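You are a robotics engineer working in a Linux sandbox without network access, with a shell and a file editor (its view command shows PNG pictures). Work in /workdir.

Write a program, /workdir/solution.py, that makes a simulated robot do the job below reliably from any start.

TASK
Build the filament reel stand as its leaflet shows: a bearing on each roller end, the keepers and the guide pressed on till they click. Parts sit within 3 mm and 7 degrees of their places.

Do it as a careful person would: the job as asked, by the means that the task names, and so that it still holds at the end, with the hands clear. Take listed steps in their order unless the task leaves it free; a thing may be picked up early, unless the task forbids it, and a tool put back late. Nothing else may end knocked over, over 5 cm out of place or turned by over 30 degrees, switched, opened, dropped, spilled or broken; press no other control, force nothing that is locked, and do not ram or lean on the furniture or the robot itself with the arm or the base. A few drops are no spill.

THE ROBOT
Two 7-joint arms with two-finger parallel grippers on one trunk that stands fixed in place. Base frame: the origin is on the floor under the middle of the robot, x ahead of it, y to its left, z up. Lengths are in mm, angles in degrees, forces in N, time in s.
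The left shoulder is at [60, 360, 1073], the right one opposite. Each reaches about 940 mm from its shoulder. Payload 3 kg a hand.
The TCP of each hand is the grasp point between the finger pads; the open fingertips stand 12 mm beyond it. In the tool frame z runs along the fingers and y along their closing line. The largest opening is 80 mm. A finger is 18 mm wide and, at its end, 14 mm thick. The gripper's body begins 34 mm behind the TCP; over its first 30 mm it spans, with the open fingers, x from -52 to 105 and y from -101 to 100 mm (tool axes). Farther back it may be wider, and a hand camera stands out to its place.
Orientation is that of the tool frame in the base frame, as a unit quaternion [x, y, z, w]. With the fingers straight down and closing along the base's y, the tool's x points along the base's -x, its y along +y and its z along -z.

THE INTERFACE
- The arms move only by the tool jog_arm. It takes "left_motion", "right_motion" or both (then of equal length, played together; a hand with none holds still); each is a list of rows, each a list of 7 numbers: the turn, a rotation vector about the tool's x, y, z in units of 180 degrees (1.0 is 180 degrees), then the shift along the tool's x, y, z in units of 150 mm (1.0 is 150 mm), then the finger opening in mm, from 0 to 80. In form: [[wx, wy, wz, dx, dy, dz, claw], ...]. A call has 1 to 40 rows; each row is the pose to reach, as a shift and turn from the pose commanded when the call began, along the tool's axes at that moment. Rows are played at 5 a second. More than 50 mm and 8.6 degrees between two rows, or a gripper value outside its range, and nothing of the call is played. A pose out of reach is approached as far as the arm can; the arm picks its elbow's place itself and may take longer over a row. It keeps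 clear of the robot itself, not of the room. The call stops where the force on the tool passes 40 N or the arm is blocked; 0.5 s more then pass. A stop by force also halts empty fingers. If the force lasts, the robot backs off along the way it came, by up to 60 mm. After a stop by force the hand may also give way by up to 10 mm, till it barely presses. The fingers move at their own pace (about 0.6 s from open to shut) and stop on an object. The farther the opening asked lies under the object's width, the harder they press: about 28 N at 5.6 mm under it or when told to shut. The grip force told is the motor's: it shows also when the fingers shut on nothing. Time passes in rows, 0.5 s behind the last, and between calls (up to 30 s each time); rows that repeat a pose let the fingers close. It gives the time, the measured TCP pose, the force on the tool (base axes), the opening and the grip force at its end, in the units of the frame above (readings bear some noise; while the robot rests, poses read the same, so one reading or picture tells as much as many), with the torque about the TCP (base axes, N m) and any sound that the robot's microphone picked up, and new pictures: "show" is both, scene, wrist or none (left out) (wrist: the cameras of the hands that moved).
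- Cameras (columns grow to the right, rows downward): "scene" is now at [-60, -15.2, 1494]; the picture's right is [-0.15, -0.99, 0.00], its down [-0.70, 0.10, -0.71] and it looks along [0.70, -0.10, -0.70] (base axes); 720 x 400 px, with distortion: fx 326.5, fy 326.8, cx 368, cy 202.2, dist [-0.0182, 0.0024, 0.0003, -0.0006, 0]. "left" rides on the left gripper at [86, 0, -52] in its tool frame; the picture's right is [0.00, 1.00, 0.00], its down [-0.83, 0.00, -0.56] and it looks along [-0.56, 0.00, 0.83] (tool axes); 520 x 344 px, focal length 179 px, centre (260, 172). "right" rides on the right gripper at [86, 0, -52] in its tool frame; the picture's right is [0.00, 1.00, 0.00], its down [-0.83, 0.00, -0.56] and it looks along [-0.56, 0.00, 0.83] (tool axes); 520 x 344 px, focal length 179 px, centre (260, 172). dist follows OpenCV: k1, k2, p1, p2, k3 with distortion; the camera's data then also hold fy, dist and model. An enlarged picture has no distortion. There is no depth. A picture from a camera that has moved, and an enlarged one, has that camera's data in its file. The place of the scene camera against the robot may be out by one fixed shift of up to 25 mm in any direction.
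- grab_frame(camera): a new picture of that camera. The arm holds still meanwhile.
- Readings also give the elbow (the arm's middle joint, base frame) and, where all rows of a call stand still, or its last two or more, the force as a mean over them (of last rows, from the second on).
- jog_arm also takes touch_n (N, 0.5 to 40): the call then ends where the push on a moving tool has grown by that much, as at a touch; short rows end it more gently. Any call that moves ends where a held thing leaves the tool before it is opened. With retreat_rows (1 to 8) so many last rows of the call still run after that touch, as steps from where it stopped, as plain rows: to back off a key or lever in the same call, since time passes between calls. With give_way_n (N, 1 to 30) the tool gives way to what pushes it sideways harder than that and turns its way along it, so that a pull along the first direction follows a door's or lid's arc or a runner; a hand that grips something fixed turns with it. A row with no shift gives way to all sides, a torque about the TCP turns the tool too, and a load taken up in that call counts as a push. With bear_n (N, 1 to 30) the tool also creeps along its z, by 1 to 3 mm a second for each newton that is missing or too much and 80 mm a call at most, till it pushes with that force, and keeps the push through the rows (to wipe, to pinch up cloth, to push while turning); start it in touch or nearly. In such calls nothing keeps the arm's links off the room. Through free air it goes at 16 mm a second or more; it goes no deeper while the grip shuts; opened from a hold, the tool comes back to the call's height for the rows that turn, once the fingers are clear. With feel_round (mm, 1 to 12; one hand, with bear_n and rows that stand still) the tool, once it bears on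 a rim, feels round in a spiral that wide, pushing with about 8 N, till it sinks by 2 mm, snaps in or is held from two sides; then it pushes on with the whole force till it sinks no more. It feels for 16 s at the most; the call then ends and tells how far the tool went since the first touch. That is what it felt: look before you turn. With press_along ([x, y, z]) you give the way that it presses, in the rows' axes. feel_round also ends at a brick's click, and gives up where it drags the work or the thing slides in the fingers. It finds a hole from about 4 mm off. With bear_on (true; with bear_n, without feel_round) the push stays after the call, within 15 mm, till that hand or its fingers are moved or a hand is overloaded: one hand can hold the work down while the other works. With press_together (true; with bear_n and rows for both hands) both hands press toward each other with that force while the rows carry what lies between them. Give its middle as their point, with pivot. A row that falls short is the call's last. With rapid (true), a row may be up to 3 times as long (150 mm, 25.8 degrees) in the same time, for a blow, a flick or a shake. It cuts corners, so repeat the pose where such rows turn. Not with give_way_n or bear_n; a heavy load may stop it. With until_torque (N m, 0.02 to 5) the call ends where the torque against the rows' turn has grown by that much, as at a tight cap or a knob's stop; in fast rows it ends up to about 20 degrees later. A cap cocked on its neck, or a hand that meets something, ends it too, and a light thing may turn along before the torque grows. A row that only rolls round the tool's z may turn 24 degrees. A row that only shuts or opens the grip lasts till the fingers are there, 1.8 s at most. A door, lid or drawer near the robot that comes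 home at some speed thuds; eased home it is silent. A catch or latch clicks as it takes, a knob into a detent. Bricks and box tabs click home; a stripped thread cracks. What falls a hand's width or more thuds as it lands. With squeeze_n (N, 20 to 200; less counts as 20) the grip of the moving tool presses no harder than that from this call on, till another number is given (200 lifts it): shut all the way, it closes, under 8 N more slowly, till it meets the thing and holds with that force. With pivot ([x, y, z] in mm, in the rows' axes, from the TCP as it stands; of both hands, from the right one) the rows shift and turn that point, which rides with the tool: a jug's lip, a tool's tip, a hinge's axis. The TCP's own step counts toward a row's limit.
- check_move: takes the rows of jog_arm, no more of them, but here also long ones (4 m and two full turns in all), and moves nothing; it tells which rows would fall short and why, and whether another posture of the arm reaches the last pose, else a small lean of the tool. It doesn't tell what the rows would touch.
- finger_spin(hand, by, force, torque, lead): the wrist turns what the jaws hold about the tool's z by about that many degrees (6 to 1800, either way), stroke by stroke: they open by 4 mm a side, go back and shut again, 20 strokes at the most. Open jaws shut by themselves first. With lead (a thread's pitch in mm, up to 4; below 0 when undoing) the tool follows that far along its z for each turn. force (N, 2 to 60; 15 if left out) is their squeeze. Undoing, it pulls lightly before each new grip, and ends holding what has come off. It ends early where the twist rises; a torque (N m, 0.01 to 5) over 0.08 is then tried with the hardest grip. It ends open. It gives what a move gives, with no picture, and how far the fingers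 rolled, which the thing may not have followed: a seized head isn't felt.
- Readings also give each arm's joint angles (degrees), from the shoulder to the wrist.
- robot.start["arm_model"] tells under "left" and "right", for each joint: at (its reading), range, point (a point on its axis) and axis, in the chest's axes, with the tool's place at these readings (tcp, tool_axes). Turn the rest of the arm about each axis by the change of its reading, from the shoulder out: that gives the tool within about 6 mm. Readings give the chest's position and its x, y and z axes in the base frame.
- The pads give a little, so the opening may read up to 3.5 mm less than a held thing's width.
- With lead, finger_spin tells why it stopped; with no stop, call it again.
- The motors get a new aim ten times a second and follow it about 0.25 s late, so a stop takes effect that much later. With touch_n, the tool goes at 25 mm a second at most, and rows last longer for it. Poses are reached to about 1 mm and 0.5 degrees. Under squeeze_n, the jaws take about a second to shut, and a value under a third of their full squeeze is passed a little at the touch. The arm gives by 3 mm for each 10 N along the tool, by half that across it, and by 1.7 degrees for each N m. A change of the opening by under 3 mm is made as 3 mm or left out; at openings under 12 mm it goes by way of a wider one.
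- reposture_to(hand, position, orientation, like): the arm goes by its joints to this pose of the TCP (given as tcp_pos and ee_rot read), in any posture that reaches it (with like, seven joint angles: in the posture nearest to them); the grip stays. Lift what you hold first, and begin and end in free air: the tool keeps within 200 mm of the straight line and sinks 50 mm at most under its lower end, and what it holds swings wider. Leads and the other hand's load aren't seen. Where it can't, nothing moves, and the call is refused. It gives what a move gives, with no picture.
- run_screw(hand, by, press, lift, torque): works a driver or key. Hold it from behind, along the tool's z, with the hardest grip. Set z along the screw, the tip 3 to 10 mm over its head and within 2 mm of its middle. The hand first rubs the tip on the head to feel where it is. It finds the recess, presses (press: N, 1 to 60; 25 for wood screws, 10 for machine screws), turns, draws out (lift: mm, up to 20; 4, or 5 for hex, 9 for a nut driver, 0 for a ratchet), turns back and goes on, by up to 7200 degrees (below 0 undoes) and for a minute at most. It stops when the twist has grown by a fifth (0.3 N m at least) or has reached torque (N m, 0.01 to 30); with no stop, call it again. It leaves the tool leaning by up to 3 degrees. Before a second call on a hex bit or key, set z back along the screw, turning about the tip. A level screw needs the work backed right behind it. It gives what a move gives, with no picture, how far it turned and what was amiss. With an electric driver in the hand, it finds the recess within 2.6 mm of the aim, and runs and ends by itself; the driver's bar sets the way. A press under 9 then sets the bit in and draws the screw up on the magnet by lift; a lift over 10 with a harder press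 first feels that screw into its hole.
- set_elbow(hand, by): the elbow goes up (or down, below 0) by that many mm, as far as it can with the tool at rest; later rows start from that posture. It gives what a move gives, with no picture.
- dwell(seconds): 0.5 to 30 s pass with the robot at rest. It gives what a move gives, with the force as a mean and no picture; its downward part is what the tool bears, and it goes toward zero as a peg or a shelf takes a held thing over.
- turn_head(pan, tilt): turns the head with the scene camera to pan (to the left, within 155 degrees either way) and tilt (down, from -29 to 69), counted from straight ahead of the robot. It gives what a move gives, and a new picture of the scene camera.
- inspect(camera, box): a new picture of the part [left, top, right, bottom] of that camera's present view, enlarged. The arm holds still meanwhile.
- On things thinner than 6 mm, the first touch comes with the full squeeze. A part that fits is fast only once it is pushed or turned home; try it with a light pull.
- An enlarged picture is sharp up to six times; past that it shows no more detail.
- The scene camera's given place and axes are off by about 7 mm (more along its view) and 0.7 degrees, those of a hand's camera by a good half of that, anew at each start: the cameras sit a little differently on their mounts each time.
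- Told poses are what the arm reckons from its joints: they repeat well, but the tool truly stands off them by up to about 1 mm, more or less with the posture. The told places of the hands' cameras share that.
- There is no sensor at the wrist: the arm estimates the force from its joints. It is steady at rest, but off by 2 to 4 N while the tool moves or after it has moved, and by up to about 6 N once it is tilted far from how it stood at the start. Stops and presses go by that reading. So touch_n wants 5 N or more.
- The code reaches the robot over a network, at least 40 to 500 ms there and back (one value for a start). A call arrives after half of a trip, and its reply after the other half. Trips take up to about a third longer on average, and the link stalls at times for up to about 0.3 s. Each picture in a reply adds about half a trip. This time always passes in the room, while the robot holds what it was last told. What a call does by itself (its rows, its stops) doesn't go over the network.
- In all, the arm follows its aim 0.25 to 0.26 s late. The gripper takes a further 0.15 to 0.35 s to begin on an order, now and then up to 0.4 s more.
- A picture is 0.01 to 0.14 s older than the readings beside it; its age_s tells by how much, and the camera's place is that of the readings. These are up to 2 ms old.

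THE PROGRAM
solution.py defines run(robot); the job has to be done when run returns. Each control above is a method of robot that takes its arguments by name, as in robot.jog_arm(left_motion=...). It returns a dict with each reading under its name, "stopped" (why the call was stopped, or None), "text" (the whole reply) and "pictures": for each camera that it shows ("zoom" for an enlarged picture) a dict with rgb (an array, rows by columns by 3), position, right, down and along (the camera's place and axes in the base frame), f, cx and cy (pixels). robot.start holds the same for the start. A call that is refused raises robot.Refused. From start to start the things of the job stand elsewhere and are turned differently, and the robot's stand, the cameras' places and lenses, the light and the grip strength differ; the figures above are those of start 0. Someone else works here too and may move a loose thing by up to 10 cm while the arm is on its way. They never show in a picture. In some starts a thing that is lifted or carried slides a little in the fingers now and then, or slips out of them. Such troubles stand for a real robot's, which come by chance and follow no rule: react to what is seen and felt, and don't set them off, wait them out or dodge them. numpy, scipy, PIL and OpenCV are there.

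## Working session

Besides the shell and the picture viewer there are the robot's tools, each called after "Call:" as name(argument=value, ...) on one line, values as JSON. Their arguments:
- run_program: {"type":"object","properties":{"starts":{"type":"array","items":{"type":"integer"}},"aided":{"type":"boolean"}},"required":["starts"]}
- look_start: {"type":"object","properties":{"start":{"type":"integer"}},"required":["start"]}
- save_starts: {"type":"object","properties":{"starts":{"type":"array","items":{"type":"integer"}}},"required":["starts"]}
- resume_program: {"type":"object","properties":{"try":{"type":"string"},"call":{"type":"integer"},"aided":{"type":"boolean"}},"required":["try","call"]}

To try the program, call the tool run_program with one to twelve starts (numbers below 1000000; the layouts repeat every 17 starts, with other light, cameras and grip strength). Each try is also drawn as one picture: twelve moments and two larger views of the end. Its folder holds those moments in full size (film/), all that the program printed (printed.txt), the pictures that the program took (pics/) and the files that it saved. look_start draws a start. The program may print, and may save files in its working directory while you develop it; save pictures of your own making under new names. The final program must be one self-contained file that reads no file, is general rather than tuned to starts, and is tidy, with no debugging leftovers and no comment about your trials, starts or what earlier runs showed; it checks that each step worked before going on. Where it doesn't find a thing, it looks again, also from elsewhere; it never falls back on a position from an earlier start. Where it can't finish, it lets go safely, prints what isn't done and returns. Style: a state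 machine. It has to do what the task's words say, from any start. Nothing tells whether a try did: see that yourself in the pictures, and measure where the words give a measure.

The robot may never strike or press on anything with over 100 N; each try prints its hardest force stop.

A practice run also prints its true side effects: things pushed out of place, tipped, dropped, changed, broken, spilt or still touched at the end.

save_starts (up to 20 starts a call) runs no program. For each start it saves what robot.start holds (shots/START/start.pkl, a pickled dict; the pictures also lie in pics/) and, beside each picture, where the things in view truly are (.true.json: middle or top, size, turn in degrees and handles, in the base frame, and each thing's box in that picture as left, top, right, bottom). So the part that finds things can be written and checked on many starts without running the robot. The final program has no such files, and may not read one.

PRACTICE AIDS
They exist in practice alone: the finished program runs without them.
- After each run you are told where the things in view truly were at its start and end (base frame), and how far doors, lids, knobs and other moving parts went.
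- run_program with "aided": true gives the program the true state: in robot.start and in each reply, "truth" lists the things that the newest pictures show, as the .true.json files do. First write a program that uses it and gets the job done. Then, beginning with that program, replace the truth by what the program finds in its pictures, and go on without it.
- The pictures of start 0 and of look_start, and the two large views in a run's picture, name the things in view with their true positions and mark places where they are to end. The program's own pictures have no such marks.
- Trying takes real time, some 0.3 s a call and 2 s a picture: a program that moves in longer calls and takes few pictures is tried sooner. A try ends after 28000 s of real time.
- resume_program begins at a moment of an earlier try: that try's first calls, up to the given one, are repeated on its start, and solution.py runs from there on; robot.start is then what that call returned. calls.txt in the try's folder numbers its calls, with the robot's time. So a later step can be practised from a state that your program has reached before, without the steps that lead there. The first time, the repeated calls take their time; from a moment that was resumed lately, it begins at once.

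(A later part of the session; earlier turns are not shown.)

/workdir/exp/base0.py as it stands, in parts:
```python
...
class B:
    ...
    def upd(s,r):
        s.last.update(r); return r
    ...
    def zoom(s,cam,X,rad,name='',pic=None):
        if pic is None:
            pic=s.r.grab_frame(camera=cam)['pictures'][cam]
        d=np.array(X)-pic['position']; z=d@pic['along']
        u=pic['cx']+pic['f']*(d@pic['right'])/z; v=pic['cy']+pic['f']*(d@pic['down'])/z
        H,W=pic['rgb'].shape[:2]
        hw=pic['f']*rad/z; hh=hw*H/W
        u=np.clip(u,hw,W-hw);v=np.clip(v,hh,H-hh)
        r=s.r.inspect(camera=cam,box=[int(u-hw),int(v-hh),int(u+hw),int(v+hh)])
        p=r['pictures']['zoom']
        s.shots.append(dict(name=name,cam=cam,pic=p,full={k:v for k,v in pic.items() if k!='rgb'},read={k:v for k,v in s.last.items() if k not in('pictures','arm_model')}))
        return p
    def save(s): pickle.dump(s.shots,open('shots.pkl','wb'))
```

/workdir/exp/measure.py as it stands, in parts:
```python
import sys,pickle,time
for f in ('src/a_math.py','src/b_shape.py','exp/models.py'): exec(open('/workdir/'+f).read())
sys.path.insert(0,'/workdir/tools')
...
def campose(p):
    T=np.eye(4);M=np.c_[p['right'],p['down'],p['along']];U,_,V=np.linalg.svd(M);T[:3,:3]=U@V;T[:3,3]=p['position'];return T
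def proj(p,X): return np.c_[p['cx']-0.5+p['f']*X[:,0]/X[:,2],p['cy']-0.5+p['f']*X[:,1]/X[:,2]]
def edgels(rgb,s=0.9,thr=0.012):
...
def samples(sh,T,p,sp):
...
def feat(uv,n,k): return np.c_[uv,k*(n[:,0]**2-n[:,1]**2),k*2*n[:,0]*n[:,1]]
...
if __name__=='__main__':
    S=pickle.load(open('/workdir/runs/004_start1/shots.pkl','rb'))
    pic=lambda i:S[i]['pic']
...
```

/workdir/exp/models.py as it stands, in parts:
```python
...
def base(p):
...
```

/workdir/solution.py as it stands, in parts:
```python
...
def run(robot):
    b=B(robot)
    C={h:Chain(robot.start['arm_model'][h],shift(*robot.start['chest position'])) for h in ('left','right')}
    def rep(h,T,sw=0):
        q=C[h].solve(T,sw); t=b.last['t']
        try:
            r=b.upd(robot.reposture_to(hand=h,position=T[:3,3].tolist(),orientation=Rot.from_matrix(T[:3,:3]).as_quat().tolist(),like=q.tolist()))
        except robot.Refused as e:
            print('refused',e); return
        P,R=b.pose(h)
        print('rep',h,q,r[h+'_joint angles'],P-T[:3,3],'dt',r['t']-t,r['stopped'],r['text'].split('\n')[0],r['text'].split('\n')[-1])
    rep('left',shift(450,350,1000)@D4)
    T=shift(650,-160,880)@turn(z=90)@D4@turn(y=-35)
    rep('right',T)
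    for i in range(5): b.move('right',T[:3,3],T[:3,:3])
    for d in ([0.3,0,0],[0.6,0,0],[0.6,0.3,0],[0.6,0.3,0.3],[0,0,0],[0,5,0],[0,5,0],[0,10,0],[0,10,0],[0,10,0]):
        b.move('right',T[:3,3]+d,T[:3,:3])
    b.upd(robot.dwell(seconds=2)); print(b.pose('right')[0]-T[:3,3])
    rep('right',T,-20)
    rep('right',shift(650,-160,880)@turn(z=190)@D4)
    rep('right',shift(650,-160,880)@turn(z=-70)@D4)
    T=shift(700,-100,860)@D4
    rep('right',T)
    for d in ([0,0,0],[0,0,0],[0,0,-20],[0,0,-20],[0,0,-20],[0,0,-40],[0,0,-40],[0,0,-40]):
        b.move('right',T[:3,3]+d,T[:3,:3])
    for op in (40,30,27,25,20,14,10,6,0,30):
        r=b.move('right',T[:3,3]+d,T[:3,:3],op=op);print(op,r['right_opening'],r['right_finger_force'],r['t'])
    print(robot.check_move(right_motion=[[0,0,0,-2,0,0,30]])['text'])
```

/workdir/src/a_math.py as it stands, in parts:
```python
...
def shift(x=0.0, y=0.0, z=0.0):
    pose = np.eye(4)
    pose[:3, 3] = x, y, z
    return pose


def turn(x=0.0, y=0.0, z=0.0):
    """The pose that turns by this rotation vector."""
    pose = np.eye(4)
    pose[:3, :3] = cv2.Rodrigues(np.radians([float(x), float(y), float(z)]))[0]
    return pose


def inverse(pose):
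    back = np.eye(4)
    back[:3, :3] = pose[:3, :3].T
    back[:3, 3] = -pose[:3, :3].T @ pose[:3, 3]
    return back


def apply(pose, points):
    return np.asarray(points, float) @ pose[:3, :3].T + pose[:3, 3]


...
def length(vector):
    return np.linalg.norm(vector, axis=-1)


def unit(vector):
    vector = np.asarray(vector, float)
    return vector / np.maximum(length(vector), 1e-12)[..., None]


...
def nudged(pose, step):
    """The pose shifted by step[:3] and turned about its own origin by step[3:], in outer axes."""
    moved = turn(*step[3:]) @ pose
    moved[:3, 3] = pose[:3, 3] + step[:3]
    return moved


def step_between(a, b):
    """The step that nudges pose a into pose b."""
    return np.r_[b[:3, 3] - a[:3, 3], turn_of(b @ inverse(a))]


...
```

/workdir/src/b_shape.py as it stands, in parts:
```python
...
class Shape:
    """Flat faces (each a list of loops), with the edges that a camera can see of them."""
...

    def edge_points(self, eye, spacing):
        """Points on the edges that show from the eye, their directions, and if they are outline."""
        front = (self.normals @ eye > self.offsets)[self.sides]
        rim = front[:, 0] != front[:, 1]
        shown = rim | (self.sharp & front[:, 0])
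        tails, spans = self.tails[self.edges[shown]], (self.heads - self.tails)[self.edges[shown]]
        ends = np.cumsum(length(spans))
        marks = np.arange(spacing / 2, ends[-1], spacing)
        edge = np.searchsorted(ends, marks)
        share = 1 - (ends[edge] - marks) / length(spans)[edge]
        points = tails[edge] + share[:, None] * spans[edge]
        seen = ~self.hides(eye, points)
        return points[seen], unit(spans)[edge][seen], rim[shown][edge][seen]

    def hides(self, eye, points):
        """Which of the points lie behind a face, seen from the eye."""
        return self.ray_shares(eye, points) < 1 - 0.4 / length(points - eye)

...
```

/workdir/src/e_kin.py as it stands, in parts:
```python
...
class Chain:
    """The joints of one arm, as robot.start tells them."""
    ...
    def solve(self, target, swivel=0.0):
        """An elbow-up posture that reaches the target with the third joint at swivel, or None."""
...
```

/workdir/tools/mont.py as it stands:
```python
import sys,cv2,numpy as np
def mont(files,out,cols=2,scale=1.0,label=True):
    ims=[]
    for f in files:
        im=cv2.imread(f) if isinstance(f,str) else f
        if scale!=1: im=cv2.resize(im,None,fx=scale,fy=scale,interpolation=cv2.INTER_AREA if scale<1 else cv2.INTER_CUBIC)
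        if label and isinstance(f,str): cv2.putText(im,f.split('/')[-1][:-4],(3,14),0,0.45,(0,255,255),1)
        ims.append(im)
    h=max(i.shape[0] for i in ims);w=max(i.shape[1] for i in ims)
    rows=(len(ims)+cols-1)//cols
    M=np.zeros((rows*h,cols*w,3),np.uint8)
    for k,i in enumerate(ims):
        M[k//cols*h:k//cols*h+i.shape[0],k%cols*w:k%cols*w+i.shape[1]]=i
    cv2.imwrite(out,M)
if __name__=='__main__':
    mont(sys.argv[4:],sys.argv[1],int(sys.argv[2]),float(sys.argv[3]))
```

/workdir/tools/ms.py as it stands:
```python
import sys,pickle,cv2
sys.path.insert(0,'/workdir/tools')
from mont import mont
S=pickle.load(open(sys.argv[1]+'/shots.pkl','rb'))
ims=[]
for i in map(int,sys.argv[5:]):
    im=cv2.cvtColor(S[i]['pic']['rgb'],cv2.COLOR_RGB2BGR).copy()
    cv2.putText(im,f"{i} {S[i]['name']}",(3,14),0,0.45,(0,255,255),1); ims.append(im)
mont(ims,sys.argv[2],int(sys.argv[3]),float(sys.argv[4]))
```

```bash
cd /workdir && cat src/a_math.py src/e_kin.py exp/base0.py > solution.py; cat >> solution.py <<'EOF'
D4=turn(y=180)
def run(robot):
    b=B(robot)
    C={h:Chain(robot.start['arm_model'][h],shift(*robot.start['chest position'])) for h in ('left','right')}
    def rep(h,T,sw=0):
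        q=C[h].solve(T,sw)
        r=b.upd(robot.reposture_to(hand=h,position=T[:3,3].tolist(),orientation=Rot.from_matrix(T[:3,:3]).as_quat().tolist(),like=q.tolist()))
    rep('left',shift(450,350,1000)@D4)
    T=shift(703,-63,800)@D4
    rep('right',T)
    def step(row,name,n=1):
        r=b.upd(robot.jog_arm(right_motion=[[x*(k+1)/n for x in row]+[80] for k in range(n)]))
        p=robot.inspect(camera='right',box=[130,86,390,258])['pictures']['zoom']
        b.shots.append(dict(name=name,cam='right',pic=p,read={k:v for k,v in b.last.items() if k not in('pictures','arm_model')}))
    step([0]*6,'0');step([0]*6,'0')
    for i in range(10): step([0,0,0,0,0.25/150,0],'y+.25')
    for i in range(6): step([0,0,0,0,-0.25/150,0],'y-.25')
    for i in range(5): step([0,0,0,0,1.3/150,0],'y+1.3')
    for i in range(5): step([0,0,0,0.25/150,-2.0/150,0],'x.25 y-2')
    for i in range(4): step([0,0,0,-3.25/150,0,0],'x-3.25',3)
    for i in range(6): step([0,0,0.15/180,0,0,0],'rz.15')
    print([t for t in b.last['truth'] if 'leaf' in t['name']])
    r=robot.turn_head(pan=-5,tilt=35)
    print([t for t in r['truth'] if 'leaf' in t['name']])
    b.save()
EOF
```

```text
(no output)
```

Call:
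run_program(starts=[1], aided=true)

```text
start 1: the program ran to its end; ended at 63 s after 79 calls; force stops 0; side effects: none; picture: runs/007_start1/film.png
truly, at the start (base frame, mm): reel stand base middle [703.0, -63.0, 751.0], turned 94.0 degrees; side cheek middle [833.0, -103.0, 764.0], turned -89.0 degrees; side cheek middle [635.0, -271.0, 764.0], turned -10.0 degrees; reel roller middle [745.0, 179.0, 770.0], turned -92.0 degrees; black-sealed bearing middle [578.0, 182.0, 761.0], turned -92.0 degrees; black-sealed bearing middle [575.0, 118.0, 761.0], turned -92.0 degrees; reel roller middle [742.0, 109.0, 770.0], turned -92.0 degrees; black-sealed bearing middle [632.0, 180.0, 761.0], turned -92.0 degrees; black-sealed bearing middle [630.0, 116.0, 761.0], turned -92.0 degrees; guide post middle [774.0, -379.0, 767.0], turned 164.0 degrees; bearing keeper middle [656.0, -342.0, 761.0], turned 0.0 degrees; bearing keeper middle [656.0, -390.0, 761.0], turned 0.0 degrees; filament guide middle [778.0, -298.0, 754.0], turned -61.0 degrees; roller parts board middle [681.0, 146.0, 752.0], turned -92.0 degrees; keeper board middle [656.0, -368.0, 750.0], turned -90.0 degrees
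truly, at the end (base frame, mm): reel stand base middle [703.0, -63.0, 751.0], turned 94.0 degrees; side cheek middle [833.0, -103.0, 764.0], turned -89.0 degrees; side cheek middle [635.0, -271.0, 764.0], turned -10.0 degrees; reel roller middle [745.0, 179.0, 770.0], turned -92.0 degrees; black-sealed bearing middle [578.0, 182.0, 761.0], turned -92.0 degrees; black-sealed bearing middle [575.0, 118.0, 761.0], turned -92.0 degrees; reel roller middle [742.0, 109.0, 770.0], turned -92.0 degrees; black-sealed bearing middle [632.0, 180.0, 761.0], turned -92.0 degrees; black-sealed bearing middle [630.0, 116.0, 761.0], turned -92.0 degrees; guide post middle [774.0, -379.0, 767.0], turned 164.0 degrees; bearing keeper middle [656.0, -342.0, 761.0], turned 0.0 degrees; bearing keeper middle [656.0, -390.0, 761.0], turned 0.0 degrees; filament guide middle [778.0, -298.0, 754.0], turned -61.0 degrees; roller parts board middle [681.0, 146.0, 752.0], turned -92.0 degrees; reel stand leaflet middle [1004.0, -107.0, 873.0], turned -96.0 degrees; keeper board middle [656.0, -368.0, 750.0], turned -90.0 degrees
[{'name': 'reel stand leaflet', 'centre': [1004.0, -107.0, 873.0], 'size': [420.0, 193.0, 265.0], 'yaw': -96.0, 'tilt': 0, 'foot_top_z': [740.0, 1005.0]}]
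[{'name': 'reel stand leaflet', 'centre': [1004.0, -107.0, 873.0], 'size': [420.0, 193.0, 265.0], 'yaw': -96.0, 'tilt': 0, 'foot_top_z': [740.0, 1005.0]}]
```

```bash
cd /workdir && cat > exp/t3.py <<'EOF'
import sys
__name__='x'
exec(open('/workdir/exp/measure.py').read())
S=pickle.load(open(sys.argv[1]+'/shots.pkl','rb'))
BA={'L': 88.01, 'W': 62.03, 'r': 5.81, 'w': 18.98, 'a': 62.16, 'b': 24.08, 'q': 10.01, 'H': 5.48, 'Y': 48.05, 'ox': 83.99, 'oy': 9.81, 'tx': 81.81, 'ty': 7.64, 'ix': 80.45, 'iy': 6.29, 'top': 14.71, 'cz': 3.13, 'SX': 106.17, 'so': 10.83, 'st': 8.6, 'si': 7.25, 'stop': 19.7, 'scz': 2.85}
sh=Shape(base(BA))
W=shift(707,-63,741)@turn(z=93.6)@shift(-17.5)
def track(p,T,its):
    e=edgels(p['rgb']);tr=cKDTree(feat(e[0],e[1],4))
    for gate in its:
        E,s,P,uv,n=samples(sh,T,p,1.5);d,i=tr.query(feat(uv,n,4));ok=d<gate+.7
        r=least_squares(lambda x:((proj(p,apply(nudged(T,x),P[ok]))-e[0][i[ok]])*n[ok]).sum(1),np.zeros(6),loss='cauchy',f_scale=gate/4)
        T=nudged(T,r.x)
    return T,ok.mean()
T,_=track(S[0]['pic'],inverse(campose(S[0]['pic']))@W,(8,6,4,3,2,1.5))
W=campose(S[0]['pic'])@T
c0=campose(S[0]['pic']);t0=np.array(S[0]['read']['right_tcp_pos'])
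for s in S:
    T,q=track(s['pic'],inverse(campose(s['pic']))@W,(4,3,2,1.5,1.5))
    print('%10s'%s['name'],'tcp',np.array(s['read']['right_tcp_pos'])-t0,'cam',step_between(c0,campose(s['pic'])),'seen',step_between(c0,W@inverse(T)),round(q,2))
EOF
python3 exp/t3.py runs/007_start1
```

```text
         0 tcp [0. 0. 0.] cam [0. 0. 0. 0. 0. 0.] seen [-0.31  2.16 -0.32 -0.46 -0.15 -0.61] 0.46
         0 tcp [0.  0.1 0. ] cam [ 0.  0.  0. -0.  0. -0.] seen [-0.29  2.15 -0.26 -0.45 -0.13 -0.61] 0.47
     y+.25 tcp [0.  0.1 0.1] cam [ 0.  0.  0. -0. -0.  0.] seen [-0.27  2.13 -0.26 -0.46 -0.13 -0.6 ] 0.48
     y+.25 tcp [0.  0.1 0. ] cam [ 0.  0.  0. -0.  0. -0.] seen [-0.31  2.18 -0.33 -0.44 -0.15 -0.59] 0.46
     y+.25 tcp [0.  0.9 0.2] cam [-0.1   0.8  -0.1  -0.02  0.01 -0.  ] seen [-0.23  3.14 -0.48 -0.46 -0.18 -0.6 ] 0.46
     y+.25 tcp [0.  0.8 0.3] cam [-0.1   0.8   0.   -0.01  0.   -0.  ] seen [-0.19  3.1  -0.39 -0.47 -0.17 -0.62] 0.46
     y+.25 tcp [0.  0.8 0.2] cam [-0.1   0.8   0.   -0.02  0.01  0.  ] seen [-0.18  3.03 -0.38 -0.46 -0.16 -0.61] 0.47
     y+.25 tcp [0.  0.8 0.2] cam [-0.1   0.8   0.   -0.01  0.   -0.  ] seen [-0.18  3.08 -0.41 -0.46 -0.17 -0.61] 0.46
     y+.25 tcp [0.3 2.1 0. ] cam [ 0.    1.7  -0.1  -0.01 -0.01  0.  ] seen [-0.17  4.17 -0.55 -0.47 -0.21 -0.61] 0.45
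     y+.25 tcp [0.3 2.  0. ] cam [ 0.1   1.7   0.   -0.01 -0.02  0.01] seen [-0.14  4.19 -0.58 -0.47 -0.24 -0.63] 0.47
     y+.25 tcp [0.3 2.  0. ] cam [ 0.1   1.7   0.   -0.01 -0.01  0.  ] seen [-0.15  4.22 -0.61 -0.46 -0.24 -0.59] 0.47
     y+.25 tcp [ 0.3  2.  -0.1] cam [ 0.1   1.7   0.   -0.01 -0.01  0.  ] seen [-0.14  4.27 -0.57 -0.5  -0.23 -0.63] 0.46
     y-.25 tcp [ 0.3  2.  -0.1] cam [ 0.1   1.7   0.   -0.01 -0.02  0.  ] seen [-0.15  4.15 -0.63 -0.45 -0.25 -0.6 ] 0.46
     y-.25 tcp [ 0.3  2.  -0.1] cam [ 0.1   1.7   0.   -0.01 -0.02  0.01] seen [-0.17  4.19 -0.65 -0.45 -0.26 -0.59] 0.46
     y-.25 tcp [ 0.3  2.  -0.1] cam [ 0.1   1.7   0.   -0.01 -0.02  0.  ] seen [-0.15  4.23 -0.62 -0.48 -0.24 -0.62] 0.47
     y-.25 tcp [ 0.3  2.  -0.1] cam [ 0.1   1.7   0.   -0.01 -0.01  0.  ] seen [-0.14  4.21 -0.59 -0.46 -0.23 -0.6 ] 0.47
     y-.25 tcp [0.  0.8 0.1] cam [ 0.2   0.7  -0.2  -0.02 -0.01 -0.  ] seen [-0.15  2.97 -0.41 -0.45 -0.19 -0.6 ] 0.48
     y-.25 tcp [-0.1  0.9  0. ] cam [ 0.2   0.7  -0.2  -0.03 -0.    0.  ] seen [-0.17  2.97 -0.5  -0.44 -0.19 -0.59] 0.47
     y+1.3 tcp [0.1 1.8 0.2] cam [ 0.1   1.7  -0.3  -0.01 -0.01  0.01] seen [-0.13  4.1  -0.61 -0.48 -0.22 -0.61] 0.45
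     y+1.3 tcp [0.4 4.  0.1] cam [ 0.3   3.7  -0.2  -0.01 -0.    0.  ] seen [-0.02  6.29 -0.83 -0.47 -0.27 -0.59] 0.46
     y+1.3 tcp [0.2 4.9 0.2] cam [ 0.4   4.6   0.   -0.01  0.   -0.02] seen [ 0.05  7.29 -1.1  -0.45 -0.36 -0.59] 0.46
     y+1.3 tcp [-0.1  6.2  0.1] cam [ 0.    6.   -0.2  -0.02  0.02 -0.01] seen [-0.21  8.59 -0.97 -0.48 -0.27 -0.62] 0.47
     y+1.3 tcp [ 0.   7.3 -0.1] cam [ 0.2   6.6  -0.2  -0.01  0.01  0.  ] seen [-0.1   9.66 -1.   -0.51 -0.27 -0.63] 0.46
  x.25 y-2 tcp [-0.2  5.6 -0.3] cam [ 0.    5.3  -0.5  -0.02 -0.03 -0.01] seen [-0.31  7.99 -0.81 -0.44 -0.19 -0.59] 0.46
  x.25 y-2 tcp [-0.1  3.6 -0.2] cam [-0.1   3.4  -0.4  -0.   -0.01 -0.  ] seen [-0.36  5.94 -0.38 -0.49 -0.06 -0.63] 0.46
  x.25 y-2 tcp [-0.3  1.5  0. ] cam [-0.4   1.3  -0.2  -0.01 -0.01  0.  ] seen [-0.53  3.81 -0.26 -0.44 -0.02 -0.61] 0.46
  x.25 y-2 tcp [-0.8 -0.4  0. ] cam [-0.8  -0.6  -0.2  -0.02 -0.01 -0.01] seen [-0.7   1.62 -0.03 -0.45  0.04 -0.6 ] 0.47
  x.25 y-2 tcp [-0.8 -2.4 -0.3] cam [-0.8  -2.6  -0.1   0.   -0.02 -0.  ] seen [-0.8  -0.58  0.27 -0.43  0.14 -0.57] 0.47
    x-3.25 tcp [ 1.7 -2.3 -0.2] cam [ 1.7  -2.5  -0.5   0.01  0.01 -0.  ] seen [ 1.11 -1.44 -1.03 -0.18 -0.31 -0.27] 0.45
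    x-3.25 tcp [ 4.8 -2.7  0. ] cam [ 5.   -2.8  -0.4  -0.03  0.01 -0.02] seen [ 3.63 -0.3  -2.21 -0.41 -0.83 -0.59] 0.41
    x-3.25 tcp [ 8.4 -2.9  0.1] cam [ 8.4  -3.    0.1  -0.01  0.   -0.02] seen [ 6.04 -0.13 -4.64 -0.32 -1.85 -0.57] 0.43
    x-3.25 tcp [11.8 -2.9 -0.4] cam [11.6  -3.1  -0.2  -0.    0.01 -0.  ] seen [11.33 -0.82 -0.76 -0.53 -0.35 -0.53] 0.4
     rz.15 tcp [11.8 -2.8 -0.1] cam [11.6  -3.1  -0.2   0.    0.01 -0.  ] seen [ 9.92 -3.4  -1.03 -0.12 -0.65  0.55] 0.42
     rz.15 tcp [11.8 -2.8 -0.1] cam [11.6  -3.1  -0.2  -0.    0.01 -0.  ] seen [ 9.7  -3.74 -1.47  0.02 -0.83  0.6 ] 0.43
     rz.15 tcp [11.8 -2.8 -0.1] cam [11.9  -2.2  -0.5  -0.   -0.   -0.51] seen [11.22 -0.36 -0.82 -0.41 -0.44 -0.94] 0.41
     rz.15 tcp [11.8 -2.8 -0.1] cam [11.9  -2.3  -0.5  -0.01 -0.   -0.5 ] seen [11.09 -0.19 -1.23 -0.43 -0.58 -0.99] 0.41
     rz.15 tcp [11.8 -2.8 -0.1] cam [11.9 -2.2 -0.5 -0.  -0.  -0.5] seen [11.19 -0.42 -0.94 -0.4  -0.48 -0.92] 0.4
     rz.15 tcp [11.8 -2.8 -0.1] cam [11.9 -2.2 -0.5 -0.  -0.  -0.5] seen [10.94 -0.21 -1.42 -0.41 -0.66 -0.93] 0.4
```

```bash
cd /workdir && python3 - <<'EOF'
s=open('src/b_shape.py').read()
a=s.index('    def edge_points'); b=s.index('    def hides')
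s=s[:a]+'''    def edge_points(self, eye, spacing):
        """Points on the edges that face the eye, this many radians apart, and their directions."""
        front = (self.normals @ eye > self.offsets)[self.sides]
        edges = self.edges[(front[:, 0] != front[:, 1]) | (self.sharp & front[:, 0])]
        tails, heads = self.tails[edges], self.heads[edges]
        spans = length(unit(heads - eye) - unit(tails - eye))
        ends = np.cumsum(spans)
        marks = np.arange(spacing / 2, ends[-1], spacing)
        edge = np.searchsorted(ends, marks)
        back = (ends[edge] - marks) / spans[edge]
        return heads[edge] - back[:, None] * (heads - tails)[edge], unit(heads - tails)[edge]

'''+s[b:]
open('src/b_shape.py','w').write(s)
EOF
cat > exp/collect1.py <<'EOF'
D4=turn(y=180)
def run(robot):
    b=B(robot)
    C={h:Chain(robot.start['arm_model'][h],shift(*robot.start['chest position'])) for h in ('left','right')}
    truth={}
    def note(r):
        for t in r.get('truth',[]): truth[t['name'],tuple(t['centre'])]=t
    def rep(h,T,sw=0):
        q=C[h].solve(T,sw)
        r=b.upd(robot.reposture_to(hand=h,position=T[:3,3].tolist(),orientation=Rot.from_matrix(T[:3,:3]).as_quat().tolist(),like=q.tolist()))
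    def ins(cam,box,name):
        r=robot.inspect(camera=cam,box=box);note(r)
        b.shots.append(dict(name=name,cam=cam,pic=r['pictures']['zoom'],read={k:v for k,v in b.last.items() if k not in('pictures','arm_model')}))
    rep('left',shift(420,380,1000)@D4)
    rep('right',shift(420,-380,1000)@D4)
    for h in ('left','right'):
        ins(h,[50,160,210,270],'fl');ins(h,[310,160,470,270],'fr')
    b.upd(robot.jog_arm(left_motion=[[0,0,0,0,0,0,22]]*3,right_motion=[[0,0,0,0,0,0,22]]*3))
    for h in ('left','right'): ins(h,[160,150,360,282],'f22')
    b.upd(robot.jog_arm(left_motion=[[0,0,0,0,0,0,80]],right_motion=[[0,0,0,0,0,0,80]]))
    r=robot.turn_head(pan=-9,tilt=43);note(r);p=r['pictures']['scene']
    def box(y0,y1):
        d=np.array([[x,y,z] for x in (520,1020) for y in (y0,y1) for z in (740,)])-p['position']
        u=p['cx']+p['f']*(d@p['right'])/(d@p['along']);v=p['cy']+p['f']*(d@p['down'])/(d@p['along'])
        return [int(u.min()),int(v.min()),int(u.max()),int(v.max())]
    ins('scene',box(-650,300),'all');ins('scene',box(-200,300),'l');ins('scene',box(-600,-100),'r')
    rep('right',shift(560,-250,1040)@D4@turn(y=-3));ins('right',[40,0,480,290],'sv')
    pickle.dump(list(truth.values()),open('truth.pkl','wb'))
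    b.save()
EOF
cat src/a_math.py src/e_kin.py exp/base0.py exp/collect1.py > solution.py
```

```text
(no output)
```

Call:
run_program(starts=[4,6,9,13,14], aided=true)

```text
start 4: the program ran to its end; ended at 12 s after 16 calls; force stops 0; side effects: none; picture: runs/008_start4/film.png
truly, at the start (base frame, mm): reel stand base middle [670.0, -64.0, 751.0], turned -116.0 degrees; side cheek middle [877.0, -93.0, 764.0], turned -109.0 degrees; side cheek middle [753.0, -285.0, 764.0], turned -2.0 degrees; reel roller middle [813.0, 196.0, 770.0], turned -88.0 degrees; black-sealed bearing middle [646.0, 188.0, 761.0], turned -88.0 degrees; black-sealed bearing middle [648.0, 124.0, 761.0], turned -88.0 degrees; reel roller middle [815.0, 126.0, 770.0], turned -88.0 degrees; black-sealed bearing middle [701.0, 190.0, 761.0], turned -88.0 degrees; black-sealed bearing middle [703.0, 126.0, 761.0], turned -88.0 degrees; guide post middle [779.0, -249.0, 767.0], turned 125.0 degrees; bearing keeper middle [689.0, -367.0, 761.0], turned 18.0 degrees; bearing keeper middle [703.0, -413.0, 761.0], turned 18.0 degrees; filament guide middle [898.0, -272.0, 754.0], turned 20.0 degrees; roller parts board middle [752.0, 159.0, 752.0], turned -88.0 degrees; sun gear middle [827.0, 408.0, 780.0], turned -90.0 degrees; keeper board middle [696.0, -392.0, 750.0], turned -72.0 degrees
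truly, at the end (base frame, mm): reel stand base middle [670.0, -64.0, 751.0], turned -116.0 degrees; side cheek middle [877.0, -93.0, 764.0], turned -109.0 degrees; side cheek middle [753.0, -285.0, 764.0], turned -2.0 degrees; reel roller middle [813.0, 196.0, 770.0], turned -88.0 degrees; black-sealed bearing middle [646.0, 188.0, 761.0], turned -88.0 degrees; black-sealed bearing middle [648.0, 124.0, 761.0], turned -88.0 degrees; reel roller middle [815.0, 126.0, 770.0], turned -88.0 degrees; black-sealed bearing middle [701.0, 190.0, 761.0], turned -88.0 degrees; black-sealed bearing middle [703.0, 126.0, 761.0], turned -88.0 degrees; guide post middle [779.0, -249.0, 767.0], turned 125.0 degrees; bearing keeper middle [689.0, -367.0, 761.0], turned 18.0 degrees; bearing keeper middle [703.0, -413.0, 761.0], turned 18.0 degrees; filament guide middle [898.0, -272.0, 754.0], turned 20.0 degrees; keeper board middle [696.0, -392.0, 750.0], turned -72.0 degrees

start 6: the program ran to its end; ended at 17 s after 16 calls; force stops 0; side effects: none; picture: runs/008_start6/film.png
truly, at the start (base frame, mm): reel stand base middle [656.0, -101.0, 751.0], turned 168.0 degrees; side cheek middle [826.0, -116.0, 764.0], turned -78.0 degrees; side cheek middle [639.0, -262.0, 764.0], turned 0.0 degrees; reel roller middle [732.0, 180.0, 770.0], turned -64.0 degrees; black-sealed bearing middle [584.0, 103.0, 761.0], turned -64.0 degrees; black-sealed bearing middle [613.0, 46.0, 761.0], turned -64.0 degrees; reel roller middle [764.0, 118.0, 770.0], turned -64.0 degrees; black-sealed bearing middle [634.0, 127.0, 761.0], turned -64.0 degrees; black-sealed bearing middle [662.0, 70.0, 761.0], turned -64.0 degrees; guide post middle [696.0, -454.0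, 767.0], turned -97.0 degrees; bearing keeper middle [772.0, -329.0, 761.0], turned -14.0 degrees; bearing keeper middle [760.0, -376.0, 761.0], turned -14.0 degrees; filament guide middle [805.0, -234.0, 754.0], turned -14.0 degrees; roller parts board middle [693.0, 121.0, 752.0], turned -64.0 degrees; keeper board middle [766.0, -354.0, 750.0], turned -104.0 degrees
truly, at the end (base frame, mm): reel stand base middle [656.0, -101.0, 751.0], turned 168.0 degrees; side cheek middle [826.0, -116.0, 764.0], turned -78.0 degrees; side cheek middle [639.0, -262.0, 764.0], turned 0.0 degrees; reel roller middle [732.0, 180.0, 770.0], turned -64.0 degrees; black-sealed bearing middle [584.0, 103.0, 761.0], turned -64.0 degrees; black-sealed bearing middle [613.0, 46.0, 761.0], turned -64.0 degrees; reel roller middle [764.0, 118.0, 770.0], turned -64.0 degrees; black-sealed bearing middle [634.0, 127.0, 761.0], turned -64.0 degrees; black-sealed bearing middle [662.0, 70.0, 761.0], turned -64.0 degrees; guide post middle [696.0, -454.0, 767.0], turned -97.0 degrees; bearing keeper middle [772.0, -329.0, 761.0], turned -14.0 degrees; bearing keeper middle [760.0, -376.0, 761.0], turned -14.0 degrees; filament guide middle [805.0, -234.0, 754.0], turned -14.0 degrees; keeper board middle [766.0, -354.0, 750.0], turned -104.0 degrees

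start 9: the program ran to its end; ended at 18 s after 16 calls; force stops 0; side effects: none; picture: runs/008_start9/film.png
truly, at the start (base frame, mm): reel stand base middle [649.0, -92.0, 751.0], turned -89.0 degrees; side cheek middle [750.0, -59.0, 764.0], turned -87.0 degrees; side cheek middle [738.0, -257.0, 764.0], turned -6.0 degrees; reel roller middle [812.0, 161.0, 770.0], turned -91.0 degrees; black-sealed bearing middle [645.0, 160.0, 761.0], turned -91.0 degrees; black-sealed bearing middle [644.0, 96.0, 761.0], turned -91.0 degrees; reel roller middle [811.0, 91.0, 770.0], turned -91.0 degrees; black-sealed bearing middle [700.0, 159.0, 761.0], turned -91.0 degrees; black-sealed bearing middle [699.0, 95.0, 761.0], turned -91.0 degrees; guide post middle [554.0, -118.0, 767.0], turned -154.0 degrees; bearing keeper middle [665.0, -325.0, 761.0], turned 7.0 degrees; bearing keeper middle [671.0, -372.0, 761.0], turned 7.0 degrees; filament guide middle [797.0, -196.0, 754.0], turned -74.0 degrees; keeper board middle [668.0, -350.0, 750.0], turned -83.0 degrees; roller parts board middle [750.0, 126.0, 752.0], turned -91.0 degrees
truly, at the end (base frame, mm): reel stand base middle [649.0, -92.0, 751.0], turned -89.0 degrees; side cheek middle [750.0, -59.0, 764.0], turned -87.0 degrees; side cheek middle [738.0, -257.0, 764.0], turned -6.0 degrees; reel roller middle [812.0, 161.0, 770.0], turned -91.0 degrees; black-sealed bearing middle [645.0, 160.0, 761.0], turned -91.0 degrees; black-sealed bearing middle [644.0, 96.0, 761.0], turned -91.0 degrees; reel roller middle [811.0, 91.0, 770.0], turned -91.0 degrees; black-sealed bearing middle [700.0, 159.0, 761.0], turned -91.0 degrees; black-sealed bearing middle [699.0, 95.0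, 761.0], turned -91.0 degrees; guide post middle [554.0, -118.0, 767.0], turned -154.0 degrees; bearing keeper middle [665.0, -325.0, 761.0], turned 7.0 degrees; bearing keeper middle [671.0, -372.0, 761.0], turned 7.0 degrees; filament guide middle [797.0, -196.0, 754.0], turned -74.0 degrees; keeper board middle [668.0, -350.0, 750.0], turned -83.0 degrees

start 13: the program ran to its end; ended at 15 s after 16 calls; force stops 0; side effects: none; picture: runs/008_start13/film.png
truly, at the start (base frame, mm): reel stand base middle [690.0, -86.0, 751.0], turned 166.0 degrees; side cheek middle [860.0, -68.0, 764.0], turned -90.0 degrees; side cheek middle [739.0, -229.0, 764.0], turned -16.0 degrees; reel roller middle [777.0, 186.0, 770.0], turned -79.0 degrees; black-sealed bearing middle [614.0, 151.0, 761.0], turned -79.0 degrees; black-sealed bearing middle [626.0, 88.0, 761.0], turned -79.0 degrees; reel roller middle [791.0, 117.0, 770.0], turned -79.0 degrees; black-sealed bearing middle [668.0, 162.0, 761.0], turned -79.0 degrees; black-sealed bearing middle [680.0, 99.0, 761.0], turned -79.0 degrees; guide post middle [623.0, -225.0, 767.0], turned 170.0 degrees; bearing keeper middle [666.0, -356.0, 761.0], turned -26.0 degrees; bearing keeper middle [646.0, -399.0, 761.0], turned -26.0 degrees; filament guide middle [884.0, -361.0, 754.0], turned -144.0 degrees; roller parts board middle [723.0, 140.0, 752.0], turned -79.0 degrees; keeper board middle [655.0, -379.0, 750.0], turned -116.0 degrees; sun gear middle [827.0, 408.0, 780.0], turned -90.0 degrees
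truly, at the end (base frame, mm): reel stand base middle [690.0, -86.0, 751.0], turned 166.0 degrees; side cheek middle [860.0, -68.0, 764.0], turned -90.0 degrees; side cheek middle [739.0, -229.0, 764.0], turned -16.0 degrees; reel roller middle [777.0, 186.0, 770.0], turned -79.0 degrees; black-sealed bearing middle [614.0, 151.0, 761.0], turned -79.0 degrees; black-sealed bearing middle [626.0, 88.0, 761.0], turned -79.0 degrees; reel roller middle [791.0, 117.0, 770.0], turned -79.0 degrees; black-sealed bearing middle [668.0, 162.0, 761.0], turned -79.0 degrees; black-sealed bearing middle [680.0, 99.0, 761.0], turned -79.0 degrees; guide post middle [623.0, -225.0, 767.0], turned 170.0 degrees; bearing keeper middle [666.0, -356.0, 761.0], turned -26.0 degrees; bearing keeper middle [646.0, -399.0, 761.0], turned -26.0 degrees; filament guide middle [884.0, -361.0, 754.0], turned -144.0 degrees; keeper board middle [655.0, -379.0, 750.0], turned -116.0 degrees

start 14: the program ran to its end; ended at 16 s after 16 calls; force stops 0; side effects: none; picture: runs/008_start14/film.png
truly, at the start (base frame, mm): reel stand base middle [680.0, -112.0, 751.0], turned 107.0 degrees; side cheek middle [832.0, -81.0, 764.0], turned -85.0 degrees; side cheek middle [695.0, -263.0, 764.0], turned 0.0 degrees; reel roller middle [790.0, 181.0, 770.0], turned -98.0 degrees; black-sealed bearing middle [624.0, 202.0, 761.0], turned -98.0 degrees; black-sealed bearing middle [615.0, 139.0, 761.0], turned -98.0 degrees; reel roller middle [780.0, 112.0, 770.0], turned -98.0 degrees; black-sealed bearing middle [679.0, 194.0, 761.0], turned -98.0 degrees; black-sealed bearing middle [670.0, 131.0, 761.0], turned -98.0 degrees; guide post middle [902.0,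 -99.0, 767.0], turned 133.0 degrees; bearing keeper middle [814.0, -362.0, 761.0], turned -32.0 degrees; bearing keeper middle [789.0, -403.0, 761.0], turned -32.0 degrees; filament guide middle [804.0, -246.0, 754.0], turned -119.0 degrees; roller parts board middle [724.0, 155.0, 752.0], turned -98.0 degrees; keeper board middle [801.0, -384.0, 750.0], turned -122.0 degrees; sun gear middle [827.0, 408.0, 780.0], turned -90.0 degrees
truly, at the end (base frame, mm): reel stand base middle [680.0, -112.0, 751.0], turned 107.0 degrees; side cheek middle [832.0, -81.0, 764.0], turned -85.0 degrees; side cheek middle [695.0, -263.0, 764.0], turned 0.0 degrees; reel roller middle [790.0, 181.0, 770.0], turned -98.0 degrees; black-sealed bearing middle [624.0, 202.0, 761.0], turned -98.0 degrees; black-sealed bearing middle [615.0, 139.0, 761.0], turned -98.0 degrees; reel roller middle [780.0, 112.0, 770.0], turned -98.0 degrees; black-sealed bearing middle [679.0, 194.0, 761.0], turned -98.0 degrees; black-sealed bearing middle [670.0, 131.0, 761.0], turned -98.0 degrees; guide post middle [902.0, -99.0, 767.0], turned 133.0 degrees; bearing keeper middle [814.0, -362.0, 761.0], turned -32.0 degrees; bearing keeper middle [789.0, -403.0, 761.0], turned -32.0 degrees; filament guide middle [804.0, -246.0, 754.0], turned -119.0 degrees; keeper board middle [801.0, -384.0, 750.0], turned -122.0 degrees
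```

```bash
cd /workdir; ls runs; python3 tools/ms.py runs/008_start4 view/a.png 2 1.1 0 1 4 6 7 8 9 5
```

```text
002_start1
003_start1
004_start1
005_start1
006_start1
007_start1
008_start13
008_start14
008_start4
008_start6
008_start9
```

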